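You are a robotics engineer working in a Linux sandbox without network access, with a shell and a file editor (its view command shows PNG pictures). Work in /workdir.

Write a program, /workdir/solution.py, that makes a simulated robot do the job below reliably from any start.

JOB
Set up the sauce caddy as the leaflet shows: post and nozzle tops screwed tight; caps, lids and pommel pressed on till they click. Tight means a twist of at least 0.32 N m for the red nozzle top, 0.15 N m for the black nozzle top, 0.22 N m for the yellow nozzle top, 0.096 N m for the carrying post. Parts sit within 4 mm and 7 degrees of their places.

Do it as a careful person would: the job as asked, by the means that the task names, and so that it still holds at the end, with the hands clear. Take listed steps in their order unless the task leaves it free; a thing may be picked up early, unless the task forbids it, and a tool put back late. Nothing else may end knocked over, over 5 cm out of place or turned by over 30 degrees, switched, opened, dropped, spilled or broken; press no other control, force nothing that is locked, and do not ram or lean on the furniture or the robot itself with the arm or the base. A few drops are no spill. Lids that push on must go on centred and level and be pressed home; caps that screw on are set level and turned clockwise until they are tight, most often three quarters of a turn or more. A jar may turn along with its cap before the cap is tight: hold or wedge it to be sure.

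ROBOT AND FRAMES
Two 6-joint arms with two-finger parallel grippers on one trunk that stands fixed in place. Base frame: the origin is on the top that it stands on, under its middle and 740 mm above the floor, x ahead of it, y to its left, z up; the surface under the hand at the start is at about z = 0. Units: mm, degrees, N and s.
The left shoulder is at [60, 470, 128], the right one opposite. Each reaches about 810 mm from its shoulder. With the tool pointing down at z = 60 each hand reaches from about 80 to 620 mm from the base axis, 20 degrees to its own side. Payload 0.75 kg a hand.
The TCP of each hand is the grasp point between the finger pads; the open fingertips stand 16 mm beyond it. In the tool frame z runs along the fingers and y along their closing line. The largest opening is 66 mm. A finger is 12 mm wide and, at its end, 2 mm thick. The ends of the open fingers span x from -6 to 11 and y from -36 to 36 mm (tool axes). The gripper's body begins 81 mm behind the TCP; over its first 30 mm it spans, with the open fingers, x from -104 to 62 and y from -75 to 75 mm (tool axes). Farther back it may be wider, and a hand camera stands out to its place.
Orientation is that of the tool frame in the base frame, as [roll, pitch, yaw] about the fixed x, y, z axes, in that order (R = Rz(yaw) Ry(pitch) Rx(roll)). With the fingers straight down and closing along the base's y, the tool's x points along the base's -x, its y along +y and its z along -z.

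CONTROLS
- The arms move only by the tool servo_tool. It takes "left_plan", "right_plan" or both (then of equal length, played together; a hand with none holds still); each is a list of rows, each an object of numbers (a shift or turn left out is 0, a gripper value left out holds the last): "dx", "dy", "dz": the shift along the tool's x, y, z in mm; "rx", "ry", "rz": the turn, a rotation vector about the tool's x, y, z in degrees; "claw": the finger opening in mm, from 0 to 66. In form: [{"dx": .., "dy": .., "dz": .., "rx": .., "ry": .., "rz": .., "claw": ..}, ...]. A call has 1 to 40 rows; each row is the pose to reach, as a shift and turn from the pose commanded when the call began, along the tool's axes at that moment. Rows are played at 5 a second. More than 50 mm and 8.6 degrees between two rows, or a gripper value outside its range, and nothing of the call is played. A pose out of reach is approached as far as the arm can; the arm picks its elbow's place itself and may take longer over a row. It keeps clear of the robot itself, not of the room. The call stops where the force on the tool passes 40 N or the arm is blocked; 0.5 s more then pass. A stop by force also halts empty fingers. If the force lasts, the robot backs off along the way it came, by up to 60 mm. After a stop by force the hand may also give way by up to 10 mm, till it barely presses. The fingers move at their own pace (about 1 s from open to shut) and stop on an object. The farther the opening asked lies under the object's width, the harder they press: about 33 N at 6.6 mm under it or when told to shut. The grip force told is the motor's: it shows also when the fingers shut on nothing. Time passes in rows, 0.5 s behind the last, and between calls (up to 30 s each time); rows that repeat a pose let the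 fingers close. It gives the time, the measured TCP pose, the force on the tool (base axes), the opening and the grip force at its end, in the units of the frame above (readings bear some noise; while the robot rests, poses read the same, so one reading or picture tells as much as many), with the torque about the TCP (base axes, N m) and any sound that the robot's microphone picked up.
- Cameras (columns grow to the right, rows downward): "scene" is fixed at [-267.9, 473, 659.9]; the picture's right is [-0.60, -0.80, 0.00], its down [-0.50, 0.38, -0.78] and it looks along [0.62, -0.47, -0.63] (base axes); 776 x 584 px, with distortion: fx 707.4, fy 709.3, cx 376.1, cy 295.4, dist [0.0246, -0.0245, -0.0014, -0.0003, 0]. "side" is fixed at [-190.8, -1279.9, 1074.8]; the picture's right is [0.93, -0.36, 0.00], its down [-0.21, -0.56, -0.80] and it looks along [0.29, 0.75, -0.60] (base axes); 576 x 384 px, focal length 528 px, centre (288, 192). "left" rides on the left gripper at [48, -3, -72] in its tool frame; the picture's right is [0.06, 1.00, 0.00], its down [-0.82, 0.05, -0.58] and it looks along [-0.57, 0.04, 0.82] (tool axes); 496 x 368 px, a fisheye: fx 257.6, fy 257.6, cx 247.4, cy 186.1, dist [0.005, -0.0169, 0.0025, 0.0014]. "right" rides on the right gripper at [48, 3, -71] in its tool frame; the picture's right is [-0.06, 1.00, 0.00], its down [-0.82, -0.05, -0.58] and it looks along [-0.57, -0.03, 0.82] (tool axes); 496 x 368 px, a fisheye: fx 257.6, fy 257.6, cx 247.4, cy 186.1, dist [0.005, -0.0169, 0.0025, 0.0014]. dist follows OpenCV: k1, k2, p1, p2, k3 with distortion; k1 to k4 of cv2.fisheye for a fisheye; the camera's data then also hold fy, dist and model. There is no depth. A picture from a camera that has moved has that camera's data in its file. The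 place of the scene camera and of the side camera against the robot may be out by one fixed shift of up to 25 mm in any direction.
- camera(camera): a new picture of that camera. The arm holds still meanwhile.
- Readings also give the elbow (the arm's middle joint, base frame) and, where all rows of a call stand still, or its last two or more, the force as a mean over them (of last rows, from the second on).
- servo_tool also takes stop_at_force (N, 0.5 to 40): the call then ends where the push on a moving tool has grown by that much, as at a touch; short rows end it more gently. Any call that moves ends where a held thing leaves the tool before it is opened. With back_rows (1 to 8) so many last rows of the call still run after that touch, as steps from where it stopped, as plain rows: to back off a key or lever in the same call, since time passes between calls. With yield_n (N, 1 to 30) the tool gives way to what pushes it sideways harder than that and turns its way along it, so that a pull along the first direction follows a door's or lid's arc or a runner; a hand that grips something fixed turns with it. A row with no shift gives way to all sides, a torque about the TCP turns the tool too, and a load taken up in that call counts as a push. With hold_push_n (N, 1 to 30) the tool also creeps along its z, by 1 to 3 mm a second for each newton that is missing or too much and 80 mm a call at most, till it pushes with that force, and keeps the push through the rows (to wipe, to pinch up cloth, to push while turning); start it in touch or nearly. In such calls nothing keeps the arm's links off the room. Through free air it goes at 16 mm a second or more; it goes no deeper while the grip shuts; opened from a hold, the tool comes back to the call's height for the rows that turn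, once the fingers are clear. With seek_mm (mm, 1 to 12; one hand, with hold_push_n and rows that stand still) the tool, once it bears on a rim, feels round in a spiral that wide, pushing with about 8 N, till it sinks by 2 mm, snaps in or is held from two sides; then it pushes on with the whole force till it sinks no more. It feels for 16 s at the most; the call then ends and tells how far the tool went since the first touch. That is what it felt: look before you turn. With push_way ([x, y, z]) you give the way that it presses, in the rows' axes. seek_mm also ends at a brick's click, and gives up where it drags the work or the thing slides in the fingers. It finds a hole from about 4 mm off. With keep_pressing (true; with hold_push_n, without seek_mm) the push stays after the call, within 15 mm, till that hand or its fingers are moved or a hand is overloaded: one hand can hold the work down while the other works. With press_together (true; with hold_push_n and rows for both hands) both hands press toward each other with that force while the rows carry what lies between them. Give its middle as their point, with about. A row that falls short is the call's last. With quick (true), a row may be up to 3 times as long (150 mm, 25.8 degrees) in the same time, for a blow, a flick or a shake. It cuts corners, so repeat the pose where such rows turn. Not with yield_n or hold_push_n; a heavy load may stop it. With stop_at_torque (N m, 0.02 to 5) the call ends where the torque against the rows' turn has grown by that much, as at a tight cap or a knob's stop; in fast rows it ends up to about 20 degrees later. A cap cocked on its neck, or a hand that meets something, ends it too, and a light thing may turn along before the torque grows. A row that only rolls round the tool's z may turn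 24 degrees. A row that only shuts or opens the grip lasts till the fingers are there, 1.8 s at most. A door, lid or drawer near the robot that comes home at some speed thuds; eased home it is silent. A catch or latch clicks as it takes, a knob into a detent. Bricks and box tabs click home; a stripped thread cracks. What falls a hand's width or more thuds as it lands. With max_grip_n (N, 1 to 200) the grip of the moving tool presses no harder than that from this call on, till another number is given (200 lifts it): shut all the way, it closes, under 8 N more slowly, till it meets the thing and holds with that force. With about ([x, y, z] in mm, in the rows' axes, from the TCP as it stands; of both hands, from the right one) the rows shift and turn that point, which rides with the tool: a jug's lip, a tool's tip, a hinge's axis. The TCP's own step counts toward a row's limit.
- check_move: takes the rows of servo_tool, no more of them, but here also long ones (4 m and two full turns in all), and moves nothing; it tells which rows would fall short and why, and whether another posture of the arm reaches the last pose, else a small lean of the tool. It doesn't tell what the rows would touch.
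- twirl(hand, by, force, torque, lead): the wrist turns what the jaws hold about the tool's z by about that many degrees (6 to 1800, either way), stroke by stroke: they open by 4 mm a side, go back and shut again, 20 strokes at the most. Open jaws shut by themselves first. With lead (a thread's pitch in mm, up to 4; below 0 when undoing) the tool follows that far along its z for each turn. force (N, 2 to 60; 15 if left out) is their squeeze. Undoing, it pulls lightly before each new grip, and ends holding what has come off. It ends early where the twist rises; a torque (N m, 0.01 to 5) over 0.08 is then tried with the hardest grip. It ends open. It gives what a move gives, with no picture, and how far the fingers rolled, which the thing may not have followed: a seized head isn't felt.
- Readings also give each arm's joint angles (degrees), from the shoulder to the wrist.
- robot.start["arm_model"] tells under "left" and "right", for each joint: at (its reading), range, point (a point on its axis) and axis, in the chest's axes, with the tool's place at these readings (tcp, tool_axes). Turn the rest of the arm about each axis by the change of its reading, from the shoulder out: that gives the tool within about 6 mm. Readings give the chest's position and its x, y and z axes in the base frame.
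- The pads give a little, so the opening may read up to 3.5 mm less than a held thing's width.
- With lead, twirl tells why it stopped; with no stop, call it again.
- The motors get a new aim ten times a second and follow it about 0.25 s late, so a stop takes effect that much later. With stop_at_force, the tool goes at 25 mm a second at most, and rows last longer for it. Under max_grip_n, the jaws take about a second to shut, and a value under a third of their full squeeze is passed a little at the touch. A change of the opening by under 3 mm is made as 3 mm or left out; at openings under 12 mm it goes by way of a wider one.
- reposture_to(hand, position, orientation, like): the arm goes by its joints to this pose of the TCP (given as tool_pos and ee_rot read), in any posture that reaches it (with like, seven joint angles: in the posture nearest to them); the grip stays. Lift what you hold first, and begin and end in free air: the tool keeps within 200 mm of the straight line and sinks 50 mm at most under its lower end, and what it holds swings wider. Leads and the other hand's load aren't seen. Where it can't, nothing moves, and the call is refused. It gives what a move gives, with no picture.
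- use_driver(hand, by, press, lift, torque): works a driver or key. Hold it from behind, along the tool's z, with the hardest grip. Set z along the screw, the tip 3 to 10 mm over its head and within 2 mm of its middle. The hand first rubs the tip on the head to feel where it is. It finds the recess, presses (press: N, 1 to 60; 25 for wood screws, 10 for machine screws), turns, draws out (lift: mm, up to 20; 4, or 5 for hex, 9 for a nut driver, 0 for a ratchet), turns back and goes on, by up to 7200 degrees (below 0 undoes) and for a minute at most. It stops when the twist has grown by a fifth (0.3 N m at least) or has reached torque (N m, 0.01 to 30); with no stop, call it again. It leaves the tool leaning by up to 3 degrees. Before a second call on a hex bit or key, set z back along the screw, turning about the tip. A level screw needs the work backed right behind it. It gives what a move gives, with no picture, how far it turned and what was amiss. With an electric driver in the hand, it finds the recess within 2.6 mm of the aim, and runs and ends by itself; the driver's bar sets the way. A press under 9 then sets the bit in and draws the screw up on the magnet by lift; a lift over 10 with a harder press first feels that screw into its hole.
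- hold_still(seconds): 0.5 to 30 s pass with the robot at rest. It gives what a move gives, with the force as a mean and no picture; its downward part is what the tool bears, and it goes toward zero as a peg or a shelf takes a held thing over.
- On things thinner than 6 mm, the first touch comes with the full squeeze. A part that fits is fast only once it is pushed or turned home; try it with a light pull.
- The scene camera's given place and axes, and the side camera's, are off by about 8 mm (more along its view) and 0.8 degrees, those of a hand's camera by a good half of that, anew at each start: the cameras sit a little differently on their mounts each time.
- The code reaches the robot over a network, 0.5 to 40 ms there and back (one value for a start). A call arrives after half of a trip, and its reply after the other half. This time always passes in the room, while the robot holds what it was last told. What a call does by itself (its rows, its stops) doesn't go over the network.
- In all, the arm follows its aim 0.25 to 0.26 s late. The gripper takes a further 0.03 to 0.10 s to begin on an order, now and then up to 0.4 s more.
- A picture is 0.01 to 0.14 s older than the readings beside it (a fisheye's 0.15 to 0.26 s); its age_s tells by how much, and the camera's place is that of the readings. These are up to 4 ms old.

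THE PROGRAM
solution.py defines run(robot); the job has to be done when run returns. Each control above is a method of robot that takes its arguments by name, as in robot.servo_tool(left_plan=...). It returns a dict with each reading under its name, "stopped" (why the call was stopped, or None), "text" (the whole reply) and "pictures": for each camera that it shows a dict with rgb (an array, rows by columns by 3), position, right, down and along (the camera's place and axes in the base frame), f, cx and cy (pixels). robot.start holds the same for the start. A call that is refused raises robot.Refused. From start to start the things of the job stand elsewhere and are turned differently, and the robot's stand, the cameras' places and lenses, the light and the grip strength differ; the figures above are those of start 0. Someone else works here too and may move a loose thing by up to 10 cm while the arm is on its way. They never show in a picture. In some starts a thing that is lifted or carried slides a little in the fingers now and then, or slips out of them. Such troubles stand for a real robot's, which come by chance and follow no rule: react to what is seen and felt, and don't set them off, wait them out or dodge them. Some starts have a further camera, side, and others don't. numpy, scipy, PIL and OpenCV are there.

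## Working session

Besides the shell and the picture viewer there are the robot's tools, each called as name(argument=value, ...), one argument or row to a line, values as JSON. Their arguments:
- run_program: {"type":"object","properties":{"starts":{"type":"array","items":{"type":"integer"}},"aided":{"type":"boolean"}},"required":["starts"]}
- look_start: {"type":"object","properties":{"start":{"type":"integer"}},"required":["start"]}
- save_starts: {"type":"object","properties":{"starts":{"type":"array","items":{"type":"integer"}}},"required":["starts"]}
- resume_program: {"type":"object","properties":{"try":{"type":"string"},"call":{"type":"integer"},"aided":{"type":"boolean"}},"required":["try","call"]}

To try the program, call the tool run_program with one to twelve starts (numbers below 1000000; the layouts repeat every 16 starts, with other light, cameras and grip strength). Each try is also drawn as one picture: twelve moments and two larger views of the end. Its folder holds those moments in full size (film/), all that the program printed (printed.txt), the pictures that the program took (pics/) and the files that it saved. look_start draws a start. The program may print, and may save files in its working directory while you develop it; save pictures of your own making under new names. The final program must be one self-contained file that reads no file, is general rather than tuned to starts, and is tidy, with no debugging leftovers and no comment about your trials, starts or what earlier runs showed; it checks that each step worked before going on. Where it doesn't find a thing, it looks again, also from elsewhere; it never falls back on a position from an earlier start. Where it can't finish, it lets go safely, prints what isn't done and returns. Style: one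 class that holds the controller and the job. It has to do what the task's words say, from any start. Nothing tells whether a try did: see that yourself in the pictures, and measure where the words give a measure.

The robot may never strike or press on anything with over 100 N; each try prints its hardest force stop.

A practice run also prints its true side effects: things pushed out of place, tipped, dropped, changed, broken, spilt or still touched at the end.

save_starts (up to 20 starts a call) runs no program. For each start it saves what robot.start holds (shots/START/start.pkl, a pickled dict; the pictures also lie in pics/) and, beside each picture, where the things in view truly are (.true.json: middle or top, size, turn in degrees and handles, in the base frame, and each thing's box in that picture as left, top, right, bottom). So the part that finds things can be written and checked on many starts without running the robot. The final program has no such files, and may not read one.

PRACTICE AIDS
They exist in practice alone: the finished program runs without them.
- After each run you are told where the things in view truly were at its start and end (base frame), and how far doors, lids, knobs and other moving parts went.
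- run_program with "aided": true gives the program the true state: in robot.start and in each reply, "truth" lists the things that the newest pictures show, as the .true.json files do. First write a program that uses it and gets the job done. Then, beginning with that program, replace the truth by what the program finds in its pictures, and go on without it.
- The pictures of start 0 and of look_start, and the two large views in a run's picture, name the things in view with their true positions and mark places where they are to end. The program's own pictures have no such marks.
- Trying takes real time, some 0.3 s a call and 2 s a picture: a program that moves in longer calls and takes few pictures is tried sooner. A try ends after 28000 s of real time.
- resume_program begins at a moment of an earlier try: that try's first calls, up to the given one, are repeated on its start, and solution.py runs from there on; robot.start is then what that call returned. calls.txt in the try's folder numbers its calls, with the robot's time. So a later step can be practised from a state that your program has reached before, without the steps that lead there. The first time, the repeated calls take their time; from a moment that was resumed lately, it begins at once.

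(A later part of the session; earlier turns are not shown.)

```bash
cd /workdir && cat runs/030_start0/out.txt | cut -c1-220
```

```text
  hand_over yellow nozzle -> {cost=5.60 hand=left grip=<[ 0.5  0.  18.5] z[ -0.   -0.  -57.3]> lean=0 goal=<[-150.3   -5.3    0. ] z[-0.   0.  57.3]>}  [182]
    >take yellow nozzle left <[ 0.5  0.  18.5] z[ -0.   -0.  -57.3]> [182] t=261.9
      refit yellow nozzle -> 0.94 <[ 39.6 273.6   9.1] z[-0.   0.  57.3]> [184]
      refit yellow nozzle -> 0.95 <[ 39.3 273.3   8.5] z[-0.   0.  57.3]> [186]
    take yellow nozzle -> None <[ 39.3 273.3   8.5] z[-0.   0.  57.3]> [189]
    check_hold left -> 0.98 <[ 0.3 -0.1 17. ] z[  0.1   0.1 -57.3]> [191]
    refit yellow nozzle -> 0.96 <[-148.9   -5.1   -0. ] z[-0.   0.  57.3]> [195]
  shift yellow nozzle -> None  [195]
  >take yellow nozzle right <[ 0.4  0.2 18.5] z[ -0.    0.  -57.3]> [195] t=281.1
    refit yellow nozzle -> 0.95 <[-148.8   -5.6    0.1] z[-0.  -0.  57.3]> [198]
    refit yellow nozzle -> 0.76 <[-150.1   -6.8   -0.3] z[-0.  -0.  57.3]> [201]
  take yellow nozzle -> None <[-150.1   -6.8   -0.3] z[-0.  -0.  57.3]> [204]
fetch yellow nozzle -> (right,<[ 49.2 -39.9 117.1] z[-0.   0.  57.3]>)  [204]
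>lower right <[ 49.2 -39.9 117.1] z[-0.   0.  57.3]> 12 8.50 1.50 yellow bottle [204] t=294.4
  check_hold right -> 0.99 <[-1.4 -0.1 16.6] z[ -0.1   0.  -57.3]> [206]
  sight yellow bottle -> 0.86  [206]
   entered [-0.2 -1.2  5.3]
lower right -> <[ 47.7 -39.5 133.7] z[  0.1   0.  -57.3]>  [211]
   down [-0.  -1.1  5.2]
MARK yellowset call 213 t=305.7
  reach_round yellow nozzle -> right  [215]
  wedging right -> ([-0.5 -0.9  0. ],<[ -0.5   0.1 120.5] z[  0.    0.  -57.3]>)  [215]
  stroke right -> True  [223]
  stroke right -> True  [233]
  stroke right -> True  [243]
   cant 11.602087626100461 [-0.9 -1.  -0.8]
   cant 12.310048775123544 [-0.9 -0.5 -0.9]
   twists [ 0. 46. 42.]
   after [-1.8 -1.2 -0.9]
  sight yellow bottle -> 0.66  [259]
  sight yellow nozzle -> 0.65  [259]
screw_nozzle yellow nozzle -> None  [259]
[('yellow sq', [328.0, -94.0, 72.0], -1.0, 0), ('yellow no', [328.0, -94.0, 138.0], 48.0, 0)]
MARK yellow call 259 t=379.0
  >take black nozzle left <[-0.4  1.6 18.4] z[  3.1 -11.5 -56. ]> [259] t=379.0
    refit black nozzle -> 0.88 <[-72.  279.3   9.1] z[-0.   0.  57.3]> [262]
    refit black nozzle -> 0.72 <[-72.6 279.1   8.6] z[-0.   0.  57.3]> [264]
   [266 servo_tool] left hand out of reach, approached as far as the arm can: row 1 (row 1: the arm can't take that pose from this posture; short by 0.0 mm and 6.0 degrees)
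  !take black nozzle Trouble('the fingers missed the black nozzle') [266]
!fetch black nozzle Trouble('the fingers missed the black nozzle') [266]
Traceback (most recent call last):
  File "/workdir/dev/harness.py", line 35, in guard
    try: f()
         ~^^
  File "solution.py", line 10, in f
    c.set_nozzle(p,b);mark(c,col+'set')
    ~~~~~~~~~~~~^^^^^
  File "/workdir/src/f_steps.py", line 132, in set_nozzle
    hand, goal = self.fetch(nozzle, bottle.frame[:3, 3] + SEAT['nozzle'] * EZ, LEANS)
                 ~~~~~~~~~~^^^^^^^^^^^^^^^^^^^^^^^^^^^^^^^^^^^^^^^^^^^^^^^^^^^^^^^^^^
  File "/workdir/dev/harness.py", line 69, in g
    try: r=f(s,*a,**k)
           ~^^^^^^^^^^
  File "/workdir/src/e_job.py", line 270, in fetch
    self.take(part, way.hand, way.grip)
    ~~~~~~~~~^^^^^^^^^^^^^^^^^^^^^^^^^^
  File "/workdir/dev/harness.py", line 69, in g
    try: r=f(s,*a,**k)
           ~^^^^^^^^^^
  File "/workdir/src/e_job.py", line 239, in take
    self.grip(hand, part)
    ~~~~~~~~~^^^^^^^^^^^^
  File "/workdir/src/e_job.py", line 224, in grip
    raise Trouble(f'the fingers missed the {part.name}')
d_move.Trouble: the fingers missed the black nozzle
MARK end call 266 t=398.1
```

```bash
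cd /workdir; ls; ls src dev runs; wc -l src/*.py; cat solution.py
```

```text
dev
pics
runs
shots
solution.py
src
start0
tmp
dev:
__pycache__
ba.pkl
ba.py
ba2.py
ck.py
ctl.py
edge.py
fing.pkl
fr.py
geo.py
harness.py
p1.py
plot.py
side.pkl
studs.py
t1.py
t2.py
t3.py
t4.py
t5.py
t6.py
t7.py
t8.py
t9.py
u1.py
u2.py
u3.py
u4.py
u5.py
u6.py
v1.py
v2.py
v3.py
v4.py
views009.pkl
w1.py
w2.py
w3.py
w4.py
w5.py
w6.py
x1.py
x2.py

runs:
002_start4
003_start4
004_start10
004_start4
005_start4
006_start10
006_start4
007_start10
008_start4
009_start0
009_start1
009_start2
009_start3
009_start4
009_start5
009_start6
009_start7
010_start12
010_start4
011_start4
012_start4
013_start12
013_start4
014_start4
015_start4
016_start4
017_start4
018_start4
019_start4
020_start4
021_start4
022_start4
023_start4
024_start4
025_start0
025_start11
025_start12
025_start2
025_start3
025_start5
025_start7
025_start9
026_start0
026_start11
026_start12
026_start2
026_start5
026_start7
027_start0
028_start0
029_start0
030_start0

src:
__pycache__
a_geo.py
b_vision.py
c_sense.py
d_move.py
e_job.py
f_steps.py
  127 src/a_geo.py
  376 src/b_vision.py
  223 src/c_sense.py
  318 src/d_move.py
  277 src/e_job.py
  184 src/f_steps.py
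 1505 total
import sys; sys.path[:0]=['/workdir/src','/workdir/dev']
from f_steps import *
from harness import *
def run(robot):
    st_={(328,292):0,(317,295):2,(466,82):5,(291,338):7}
    c=begin(trace(Job,'take refit check_hold hand_over fetch shift lower sight stroke wedging reach_round screw_nozzle'),robot,'/workdir/runs/026_start0/ck_red.pkl')
    def f():
        for col in ('yellow','black','red'):
            p,b=c.parts[col+' nozzle'],c.parts[col+' bottle']
            c.set_nozzle(p,b);mark(c,col+'set')
            c.screw_nozzle(p,b,np.array([50,SAUCES[col],PLATE_TOP]));print(truth(c,col+' sq',col+' noz'));mark(c,col)
    guard(c,f)
```

```bash
cd /workdir; cat src/a_geo.py src/b_vision.py
```

```text
"""Sets up the sauce caddy: post, bottles, nozzle tops, tip caps, pots, lids, spoons, pommel.

Lengths are in mm and angles in degrees. Places are given in the caddy's frame: its origin lies
on the table under the stud, and its axes are those of the base.
"""
import itertools
from types import SimpleNamespace

import cv2
import numpy as np
from scipy.sparse.csgraph import dijkstra
from scipy.spatial.transform import Rotation

SIDE = {'left': 1, 'right': -1}
OTHER = {'left': 'right', 'right': 'left'}
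EX, EY, EZ = np.eye(3)
DOWN = np.diag([-1.0, 1.0, -1.0])
JOINT_LOW = np.array([-120, -95, 20, -150, 12, -170])
JOINT_HIGH = np.array([120, 66, 165, 150, 121, 170])
OPEN = 66.0


# ---------------------------------------------------------------- poses and arms

def unit(v):
    return v / (np.linalg.norm(v, axis=-1, keepdims=True) + 1e-12)


def turn(vector):
    """Rotation matrices of rotation vectors."""
    v = np.radians(np.asarray(vector, float))
    angle = np.linalg.norm(v, axis=-1)[..., None, None] / np.pi
    skew = np.cross(np.eye(3), v[..., None, :])
    return np.eye(3) + np.sinc(angle) * skew + np.sinc(angle / 2) ** 2 / 2 * skew @ skew


def about(axis, angle):
    return turn(np.asarray(angle, float)[..., None] * axis)


def turn_vector(rotation):
    return Rotation.from_matrix(rotation).as_rotvec(degrees=True)


def swing(a, b):
    """The least rotation that takes direction a to direction b."""
    normal = np.cross(a, b)
    size = np.linalg.norm(normal)
    return about(normal / size if size > 1e-9 else EX, np.degrees(np.arctan2(size, a @ b)))


def pose(place=(0, 0, 0), rotation=np.eye(3)):
    shape = np.broadcast_shapes(np.shape(place)[:-1], np.shape(rotation)[:-2])
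    out = np.zeros(shape + (4, 4))
    out[..., :3, :3], out[..., :3, 3], out[..., 3, 3] = rotation, place, 1
    return out


def inverse(frame):
    back = np.swapaxes(frame[..., :3, :3], -1, -2)
    return pose(-(back @ frame[..., :3, 3:])[..., 0], back)


def carry(frame, points):
    return points @ np.swapaxes(frame[..., :3, :3], -1, -2) + frame[..., None, :3, 3]


def nudged(frame, twist):
    """The frame shifted, and turned about its own origin, along the outer axes."""
    return pose(frame[..., :3, 3] + twist[..., :3], turn(twist[..., 3:]) @ frame[..., :3, :3])


def twist_between(a, b):
    rotation = b[..., :3, :3] @ np.swapaxes(a[..., :3, :3], -1, -2)
    angles = turn_vector(rotation.reshape(-1, 3, 3)).reshape(rotation.shape[:-1])
    return np.concatenate([b[..., :3, 3] - a[..., :3, 3], angles], -1)


def raised(frame, height):
    return pose(np.asarray(height, float)[..., None] * EZ) @ frame


def facing(yaw, lean=0.0):
    """A tool that points down, leans by lean toward yaw, and whose camera looks toward yaw."""
    return about(EZ, yaw) @ about(EY, -np.asarray(lean, float)) @ DOWN


def shoulder(hand):
    return np.array([60.0, 470.0 * SIDE[hand], 128.0])


def arm_points(hand, q):
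    """Elbow, wrist and tool axes at the joint angles q."""
    s = -SIDE[hand]
    upper = about(EZ, s * q[..., 0]) @ about(EY, q[..., 1])
    fore = upper @ about(EY, q[..., 2])
    elbow = shoulder(hand) + upper @ [59.55, 0, 300]
    tool = fore @ about(EZ, s * q[..., 3]) @ about(EY, q[..., 4]) @ about(EZ, s * q[..., 5])
    return elbow, elbow + 300 * fore[..., 2], tool


def forward(hand, q):
    _, wrist, tool = arm_points(hand, q)
    return pose(wrist + 200 * tool[..., 2], tool)


def backward(hand, frame):
    """Joint angles for tool poses, elbow up; NaN where the arm is too short."""
    s, upper, kink = -SIDE[hand], np.hypot(59.55, 300), np.degrees(np.arctan2(59.55, 300))
    x, y, z = np.moveaxis(frame[..., :3, 3] - 200 * frame[..., :3, 2] - shoulder(hand), -1, 0)
    cosine = (x * x + y * y + z * z - upper ** 2 - 300 ** 2) / (600 * upper)
    bend = np.arccos(np.clip(cosine, -1, 1))
    waist = np.degrees(np.arctan2(y, x))
    lift = np.degrees(np.arctan2(np.hypot(x, y), z)
                      - np.arctan2(300 * np.sin(bend), upper + 300 * np.cos(bend)))
    bend = np.degrees(bend)
    w = np.swapaxes(about(EZ, waist) @ about(EY, lift + bend), -1, -2) @ frame[..., :3, :3]
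    wrist = np.degrees([s * np.arctan2(w[..., 1, 2], w[..., 0, 2]),
                        np.arccos(np.clip(w[..., 2, 2], -1, 1)),
                        s * np.arctan2(w[..., 2, 1], -w[..., 2, 0])])
    q = np.stack([s * waist, lift - kink, bend + kink, *wrist], -1)
    return np.where((cosine > 1)[..., None], np.nan, q)


def joint_room(q):
    """How far the tightest joint is from its limit; negative for a pose out of reach."""
    return np.nan_to_num(np.minimum(q - JOINT_LOW, JOINT_HIGH - q).min(-1), nan=-99.0)
from a_geo import *
# ---------------------------------------------------------------- shapes

CIRCLE = about(EZ, np.arange(0, 360, 9.0))[..., 0]


def lathe(*profile):
    """Corners of a convex body of revolution, from (radius, height) pairs."""
    return np.vstack([radius * CIRCLE + height * EZ for radius, height in profile])


def block(low, high):
    return np.array(np.meshgrid(*zip(low, high)), float).reshape(3, -1).T


BALL = lathe((0.5, -0.9), (1, -0.35), (1, 0.35), (0.5, 0.9))[::3]
TRAY = block((-99.8, -385.0, 2.6), (189.9, 394.7, 11.6))
PLATE = block((-84.7, -146.6, 14), (84.7, 156.7, 14))
TRAY_FLOOR, PLATE_TOP = 9.0, 15.0

# Each kind of part: its convex pieces as (radius, height) profiles.
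PROFILES = {
    'post': [[(9, 0), (9, 158)], [(4.7, 158), (4.7, 170), (3.7, 171)]],
    'bottle': [[(22, 0), (23.8, 1.5), (23.8, 90), (16.3, 98.6)], [(15.8, 98), (15.8, 114)]],
    'nozzle': [[(19.6, 0), (19.9, 14.7), (18.2, 16)], [(7.9, 15.3), (3.8, 27.8)],
               [(3.8, 27.8), (3.8, 40.6), (2.4, 44)]],
    'cap': [[(7, 0), (7, 16), (5.5, 18)]],
    'pot': [[(24.6, 0), (24.9, 44)]],
    'lid': [[(28.2, 0), (28.5, 10.6), (26.7, 12)]],
    'spoon': [[(4, 0), (4, 70)], [(4, 69), (9, 75), (11, 85), (9, 95), (3, 101)]],
    'pommel': [[(12.8, 0), (12.8, 14)], [(13, 14), (18.7, 18.3), (18.9, 27.7), (13.3, 32.8)]]}
BODIES = {kind: [lathe(*piece) for piece in pieces] for kind, pieces in PROFILES.items()}
BODIES['spoon'][1][:, 0] = BODIES['spoon'][1][:, 0] * 0.3
HEIGHT = {kind: pieces[-1][-1][1] for kind, pieces in PROFILES.items()}
RADIUS = {kind: max(r for piece in pieces for r, _ in piece) for kind, pieces in PROFILES.items()}

# Each colour: the mix of red, green and blue that shows its edges; hue, saturation, value.
COLOURS = {
    'red': ((1, -1.1, 0), (-20, 15), (0.38, 1), (25, 999)),
    'orange': ((1, -1.1, 0), (13, 32), (0.45, 1), (40, 999)),
    'brown': ((1, -1.25, 0), (18, 36), (0.36, 0.75), (40, 175)),
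    'yellow': ((0.39, 0.39, -1), (33, 54), (0.45, 1), (25, 999)),
    'green': ((-0.94, 1, 0), (72, 170), (0.22, 1), (15, 999)),
    'blue': ((-1, 0, 1), (195, 245), (0.12, 1), (20, 190)),
    'black': ((-1 / 6, -1 / 6, -1 / 6), (-60, 300), (0, 0.5), (0, 92)),
    'steel': ((0.2, 0.2, 0.4), (-60, 300), (0, 0.3), (60, 999)),
    'pale': ((-0.4, -0.4, 1), (-60, 300), (0, 0.15), (100, 999))}
TRAY_COLOUR = np.array([210.0, 198.0, 160.0])


def skin(kind, step, stride):
    """Points all over a part."""
    return np.vstack([lathe(*np.linspace(a, b, 2 + int(b[1] - a[1]) // step))[::stride]
                      for piece in PROFILES[kind] for a, b in zip(piece, piece[1:])])


def floor_at(points):
    """Height of the table, tray or plate under points."""
    height = np.zeros(np.shape(points)[:-1])
    for body, top in ((TRAY, TRAY_FLOOR), (PLATE, PLATE_TOP)):
        over = (points[..., :2] > body[0, :2]) & (points[..., :2] < body[-1, :2])
        height = np.where(over.all(-1), top, height)
    return height


def middle(part):
    return part.frame[:3, 3] + part.frame[:3, 2] * HEIGHT[part.kind] / 2


def bodies(part, frame=None):
    return [carry(part.frame if frame is None else frame, b) for b in BODIES[part.kind]]


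def upright(axis):
    """The axes of a part whose z is axis and whose y is level."""
    heading = np.degrees(np.arctan2(axis[1], axis[0]))
    return about(EZ, heading) @ about(EY, np.degrees(np.arccos(np.clip(axis[2], -1, 1))))


def resting(kind, spots, axis):
    """Poses of a part that rests on the floor, its middle over spots and its axis as given."""
    rotation = upright(axis)
    corners = (np.vstack(BODIES[kind]) - HEIGHT[kind] / 2 * EZ) @ rotation.T
    height = floor_at(spots) - corners[:, 2].min()
    return pose(spots * [1, 1, 0] + height[..., None] * EZ - HEIGHT[kind] / 2 * axis, rotation)


# Outline of the +y finger as its camera sees it, with the jaws shut: start, end, samples.
FINGER_EDGES = [((15.29, 17.61, -20), (8.44, 2.56, 14.2), 16),
                ((3.38, 0.0, 15.74), (0.07, 0.0, 15.64), 6),
                ((-2.54, 0.22, 12.97), (-25.58, 6.67, -50), 24)]
FINGER_BODY = [np.array([(8, 1.5, 17), (5, 0, 16), (-1.6, 0, 16), (-30, 7.5, -62), (-30, 30, -62),
                         (20, 28, -44), (20, 5, -44)], float),
               block((-30, 7.5, -75), (30, 32, -44))]


# ---------------------------------------------------------------- pictures

def project(view, points):
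    """Pixels of points in a fisheye view."""
    c = (points - view.camera[:3, 3]) @ view.camera[:3, :3]
    radius = np.hypot(c[..., 0], c[..., 1]) + 1e-9
    angle = np.arctan2(radius, c[..., 2])
    bent = angle * np.polyval(view.lens, np.minimum(angle, 1.4) ** 2)
    return view.centre + view.focus * c[..., :2] * (bent / radius)[..., None]


def sample(image, pixels, smooth=False):
    """Values of an image at pixels; zero outside of it."""
    flat = pixels.reshape(-1, 2).astype(np.float32)
    grid = np.resize(flat, (len(flat) // 1000 + 1, 1000, 2))
    values = cv2.remap(image, grid, None, cv2.INTER_LINEAR if smooth else cv2.INTER_NEAREST)
    return values.ravel()[:len(flat)].reshape(pixels.shape[:-1])


def outline(view, corners, step=3.0):
    """Points on the outline of a convex body, about step pixels apart, and their tangents."""
    rays = unit(corners - view.camera[:3, 3])
    below = (rays[:, 2] < -0.02).all()
    frame = swing(EZ, unit(np.array([1e-3, 0, -1])) if below else unit(rays.mean(0)))
    local = rays @ frame
    if local[:, 2].min() < 0.015:
        return np.zeros((0, 3)), np.zeros((0, 3))
    flat = (1000 * local[:, :2] / local[:, 2:]).astype(np.float32)
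    first = cv2.convexHull(flat, returnPoints=False)[:, 0]
    second = np.roll(first, -1)
    lengths = np.linalg.norm(rays[first] - rays[second], axis=1) * view.focus[0]
    ends = np.cumsum(lengths)
    along = np.arange(step / 2, ends[-1], step)
    side = np.searchsorted(ends, along)
    a, b = corners[first[side]], corners[second[side]]
    share = 1 - (ends[side] - along) / lengths[side]
    near, far = (np.linalg.norm(end - view.camera[:3, 3], axis=1) for end in (a, b))
    share = share * near / (share * near + (1 - share) * far)
    return a + (b - a) * share[:, None], unit(b - a)


def silhouette(view, bodies, grow=0):
    """Mask of the pixels that convex bodies cover."""
    mask = np.zeros(view.rgb.shape[:2], np.uint8)
    for corners in bodies:
        points = outline(view, corners, 2.0)[0]
        points = points[unit(points - view.camera[:3, 3]) @ view.camera[:3, 2] > -0.3]
        if len(points) > 2:
            cv2.fillPoly(mask, [np.round(16 * project(view, points)).astype(np.int32)], 1, shift=4)
    return cv2.dilate(mask, np.ones((2 * grow + 1,) * 2, np.uint8))


def find_edges(view, points, tangents, image, usable, reach, contrast, either=False):
    """Looks across an outline for the place where the image falls off, or either falls or rises.

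    Gives the points whose edge was found, how far outside it lies in pixels, and by how many
    pixels a shift of the point would move it outward.
    """
    if not len(points):
        return np.zeros((0, 3)), np.zeros(0), np.zeros((0, 3))
    pixels = project(view, points)
    slopes = np.stack([project(view, points + 0.05 * e) - pixels for e in np.eye(3)], -1) / 0.05
    normals = unit((slopes @ tangents[..., None])[..., 0])[:, ::-1] * [1, -1]
    steps = np.arange(-reach - 2, reach + 2.01, 0.5)
    across = pixels[:, None] + steps[:, None] * normals[:, None]
    kernel = np.array([[1, 1, 1, 0.6, 0, -0.6, -1, -1, -1]]) / 3.6
    fall = cv2.filter2D(sample(image, across, True), -1, kernel)[:, 4:-4]
    seen = sample(usable, across) > 0
    fall, steps = (abs(fall) if either else fall) * (seen[:, :-8] & seen[:, 8:]), steps[4:-4]
    peak = np.zeros_like(fall, bool)
    peak[:, 1:-1] = (fall[:, 1:-1] >= fall[:, :-2]) & (fall[:, 1:-1] >= fall[:, 2:])
    best = np.argmax(peak * fall * np.exp(-0.35 * (steps / reach) ** 2), 1).clip(1, len(steps) - 2)
    rows = np.arange(len(best))
    a, b, c = (fall[rows, best + k] for k in (-1, 0, 1))
    offsets = steps[best] + 0.25 * np.clip((a - c) / (a - 2 * b + c - 1e-9), -2, 2)
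    found = peak[rows, best] & (b > contrast) & (a > 0) & (c > 0)
    return points[found], offsets[found], (normals[:, None] @ slopes)[found, 0]


def edge_equations(edges, pivot, spread):
    """Robust normal equations for the twist about pivot that lays outlines on their edges."""
    points, offsets, slopes = (np.concatenate(column) for column in zip(*edges))
    jacobian = np.hstack([slopes, np.radians(np.cross(points - pivot, slopes))])
    trust = 1 / (1 + (offsets / spread) ** 2) ** 2
    weighted = jacobian.T * trust / spread ** 2
    return weighted @ jacobian, weighted @ offsets, int((abs(offsets) < 1).sum())


def channel(view, mix):
    return cv2.GaussianBlur(view.rgb.astype(np.float32) @ np.float32(mix), (0, 0), 0.5)


YELLOWNESS, DARKNESS = np.array([0.5, 0.5, -1]), np.array([-1, -1, -1]) / 6


def finger_outline(gap):
    points, tangents = [], []
    for side in (1, -1):
        for start, end, count in FINGER_EDGES:
            points.append((np.linspace(start, end, count) + gap / 2 * EY) * [1, side, 1])
            tangents.append(np.tile(unit(np.subtract(start, end)) * [side, 1, side], (count, 1)))
    return np.vstack(points), np.vstack(tangents)


def finger_bodies(gap):
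    return [(corners + gap / 2 * EY) * [1, side, 1] for corners in FINGER_BODY for side in (1, -1)]


def fit_mount(view, mount):
    """Camera pose in the tool frame, and its information, from the outline of the fingers."""
    view = SimpleNamespace(**{**vars(view), 'camera': mount})
    dark, usable = channel(view, DARKNESS), np.ones(view.rgb.shape[:2], np.uint8)
    points, tangents = finger_outline(view.gap)
    along = unit(project(view, points + tangents) - project(view, points))
    outward = 4 * along[:, ::-1] * [1, -1]
    shifts = np.mgrid[-20:20.1:1.5, -20:20.1:1.5, -15:15.1:3].reshape(3, -1).T @ mount[:3, :3].T
    pixels = project(view, points - shifts[:, None])
    fall = sample(dark, pixels - outward) - sample(dark, pixels + outward)
    view.camera = pose(shifts[np.clip(fall, -10, 25).sum(1).argmax()]) @ mount
    prior = np.diag(1 / np.array([8, 8, 8, 0.4, 0.4, 0.4]) ** 2)
    for reach in (10, 8, 6, 4, 3, 3):
        edges = [find_edges(view, points, tangents, dark, usable, reach, 10)]
        weight, pull, _ = edge_equations(edges, view.camera[:3, 3], reach / 4)
        pull = -pull + prior @ twist_between(view.camera, mount)
        view.camera = nudged(view.camera, np.linalg.solve(weight + prior, pull))
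    return view.camera, weight


def search_tray(view):
    """The level shift of the camera that lays the tray's pattern best on the picture."""
    cell, reach = 5.0, 36
    x, y = np.meshgrid(np.arange(-330, 420, cell), np.arange(-630, 630, cell), indexing='ij')
    pixels = project(view, np.stack([x, y, np.full_like(x, TRAY_FLOOR)], -1))
    tint = channel(view, YELLOWNESS) / (channel(view, -2 * DARKNESS) + 30)
    seen = sample(view.free, pixels) > 0
    tint = sample(tint, pixels)
    tint = np.clip(tint, *np.percentile(tint[seen], [15, 92]))
    tint = (tint - tint[seen].mean()) * seen
    inside = [(x > b[0, 0]) & (x < b[-1, 0]) & (y > b[0, 1]) & (y < b[-1, 1]) for b in (TRAY, PLATE)]
    pattern = np.float32(inside[0] & ~inside[1])[reach:-reach, reach:-reach]
    match = cv2.matchTemplate(np.float32(tint), pattern, cv2.TM_CCORR)
    return -cell * np.append(np.array(np.unravel_index(match.argmax(), match.shape)) - reach, 0)


def fit_camera(view, usable, prior, reaches):
    """Moves the view's camera till tray and plate lie on their edges.

    Gives the information that the edges hold on its pose, and how many of them agree.
    """
    yellow, start = channel(view, YELLOWNESS), view.camera
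    for reach in reaches:
        edges = [find_edges(view, *outline(view, body, 4.0), sign * yellow, usable, reach, 7)
                 for body, sign in ((TRAY, 1), (PLATE, -1))]
        weight, pull, agree = edge_equations(edges, view.camera[:3, 3], reach / 4)
        pull = -pull + prior @ twist_between(view.camera, start)
        view.camera = nudged(view.camera, np.linalg.solve(weight + prior, pull))
    return weight, agree


def colour_mask(view, colour):
    if colour not in view.masks:
        smooth = cv2.GaussianBlur(view.rgb, (0, 0), 0.7) * np.float32(view.gain)
        view.hsv = cv2.cvtColor(smooth, cv2.COLOR_RGB2HSV)
        view.hsv[..., 0] = (view.hsv[..., 0] + 60) % 360 - 60
        low, high = np.array(COLOURS[colour][1:]).T
        view.masks[colour] = np.uint8(((view.hsv >= low) & (view.hsv <= high)).all(-1))
    return view.masks[colour]


def shaded(view, pieces, usable):
    """A copy of the view in which black means dark for the light that falls around these bodies."""
    black, shape = colour_mask(view, 'black'), silhouette(view, pieces)
    light, wide = view.hsv[..., 2], cv2.dilate(shape, np.ones((25, 25), np.uint8))
    inside, around = light[(wide & usable & black) > 0], light[((wide - shape) & usable) > 0]
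    if len(inside) > 20 and len(around) > 20:
        black = black & (light < 0.45 * np.percentile(inside, 20) + 0.55 * np.median(around))
    return SimpleNamespace(**{**vars(view), 'masks': {'black': black}})


def agreement(part, frame, views, usables):
    """How well a part at this pose explains the patch of its colour: 1 at best."""
    hits, counts, size = np.zeros(2), np.zeros(2), 0
    for view, usable in zip(views, usables):
        shape, colour = silhouette(view, bodies(part, frame)), colour_mask(view, part.colour)
        inner = cv2.erode(shape, np.ones((3, 3), np.uint8))
        near, far = (cv2.dilate(shape, np.ones((k, k), np.uint8)) for k in (3, 9))
        for k, zone in enumerate((inner & usable, (far - near) & usable)):
            hits[k] += np.count_nonzero(zone & colour)
            counts[k] += np.count_nonzero(zone)
        size += np.count_nonzero(inner)
    inside, around = hits / (counts + 5)
    return (inside - around) * min(1.0, 4 * counts[0] / (size + 1))


def outer_outline(view, pieces, step):
    """The outline of several convex pieces together."""
    outlines = []
    for k, piece in enumerate(pieces):
        points, tangents = outline(view, piece, step)
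        outer = sample(silhouette(view, pieces[:k] + pieces[k + 1:]), project(view, points)) == 0
        outlines.append((points[outer], tangents[outer]))
    return [np.vstack(column) for column in zip(*outlines)]


def best_trial(part, trials, views, usables):
    """Of poses that lie close together, the one whose outline best encloses the part's colour."""
    frame, scores = trials[len(trials) // 2], np.zeros(len(trials))
    for view, usable in zip(views, usables):
        points, tangents = outer_outline(view, bodies(part, frame), 3.0)
        if len(points) > 8:
            chosen = np.linspace(0, len(points) - 1, min(len(points), 70)).astype(int)
            points, rays = points[chosen], points[chosen] - view.camera[:3, 3]
            pixel = np.linalg.norm(rays, axis=1)[:, None] / view.focus[0]
            outward = unit(np.cross(tangents[chosen], rays)) * np.maximum(0.9, 1.2 * pixel)
            vote = np.float32(usable) * (np.float32(colour_mask(view, part.colour)) * 2 - 1)
            for out in (-2.5, -1, 1, 2.5):
                probes = carry(trials @ inverse(frame), points + out * outward)
                scores -= np.sign(out) * sample(vote, project(view, probes)).mean(1) / 4
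    return scores.max(), trials[scores.argmax()]


def fit_part(part, frame, views, usables, spread, axes=np.eye(3), reaches=(6, 4, 3, 3), pivot=None):
    """The pose near frame that lays the part's outline on its edges, and the share that agrees.

    spread tells how far it may shift along and turn about the given axes.
    """
    both = np.kron(np.eye(2), axes)
    prior = both @ np.diag(1 / np.square(spread)) @ both.T
    images = [channel(view, COLOURS[part.colour][0] * view.gain) for view in views]
    offset = pose(EZ * HEIGHT[part.kind] / 2 if pivot is None else pivot)
    start = centre = frame @ offset
    for reach in reaches:
        pieces, edges, seen = bodies(part, centre @ inverse(offset)), [], 0
        for view, image, usable in zip(views, images, usables):
            points, tangents = outer_outline(view, pieces, 2.5)
            edges.append(find_edges(view, points, tangents, image, usable, reach, 7,
                                    part.colour == 'steel'))
            seen += np.count_nonzero(sample(cv2.erode(usable, np.ones((5, 5))), project(view, points)))
        weight, pull, agree = edge_equations(edges, centre[:3, 3], reach / 4)
        pull = pull + prior @ twist_between(centre, start)
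        centre = nudged(centre, np.linalg.solve(weight + prior, pull))
    return centre @ inverse(offset), agree / (seen + 5)


def near_end(frame, view):
    """Of a cap's end that faces the camera: its outward direction, how squarely it is seen, and
    how light its middle is beside the cap's body."""
    eye, centre = view.camera[:3, 3], carry(frame, HEIGHT['cap'] / 2 * EZ[None])[0]
    outward = frame[:3, 2] * np.sign(frame[:3, 2] @ (eye - centre))
    end = centre + HEIGHT['cap'] / 2 * outward
    light = view.rgb.max(-1).astype(np.float32)
    middle_light = np.median(sample(light, project(view, end + 2 * CIRCLE @ frame[:3, :3].T), True))
    body = cv2.erode(silhouette(view, [carry(frame, BODIES['cap'][0])]), np.ones((3, 3), np.uint8))
    return outward, outward @ unit(eye - end), middle_light / (np.percentile(light[body > 0], 60) + 1)


def likely_poses(part, views, usables, spots, axes, count=4):
    """The resting poses, over spots, at which most of the part lies on its colour."""
    hull = skin(part.kind, 30, 11)
    hull = hull[np.hypot(hull[:, 0], hull[:, 1]) > 0.6 * RADIUS[part.kind]]
    hull = (hull - hull.mean(0)) * 0.88 + hull.mean(0)
    votes = [np.float32(usable) * (np.float32(colour_mask(view, part.colour)) * 2 - 1)
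             for view, usable in zip(views, usables)]
    scores, frames = [], []
    for axis in axes:
        trials = resting(part.kind, spots, axis)
        cores = carry(trials, hull.mean(0)[None])[:, 0]
        trials = trials[sum(sample(vote, project(view, cores))
                            for view, vote in zip(views, votes)) > 0]
        points = carry(trials, hull)
        scores.append(sum(sample(vote, project(view, points)).mean(-1)
                          for view, vote in zip(views, votes)))
        frames.append(trials)
    scores, frames, best = np.concatenate(scores), np.concatenate(frames), []
    centres = carry(frames, hull.mean(0)[None])[:, 0]
    while len(best) < count and len(scores) and scores.max() > 0:
        top = scores.argmax()
        best.append(frames[top])
        scores[np.linalg.norm(centres - centres[top], axis=1) < 1.5 * RADIUS[part.kind] + 5] = 0
    return best
```

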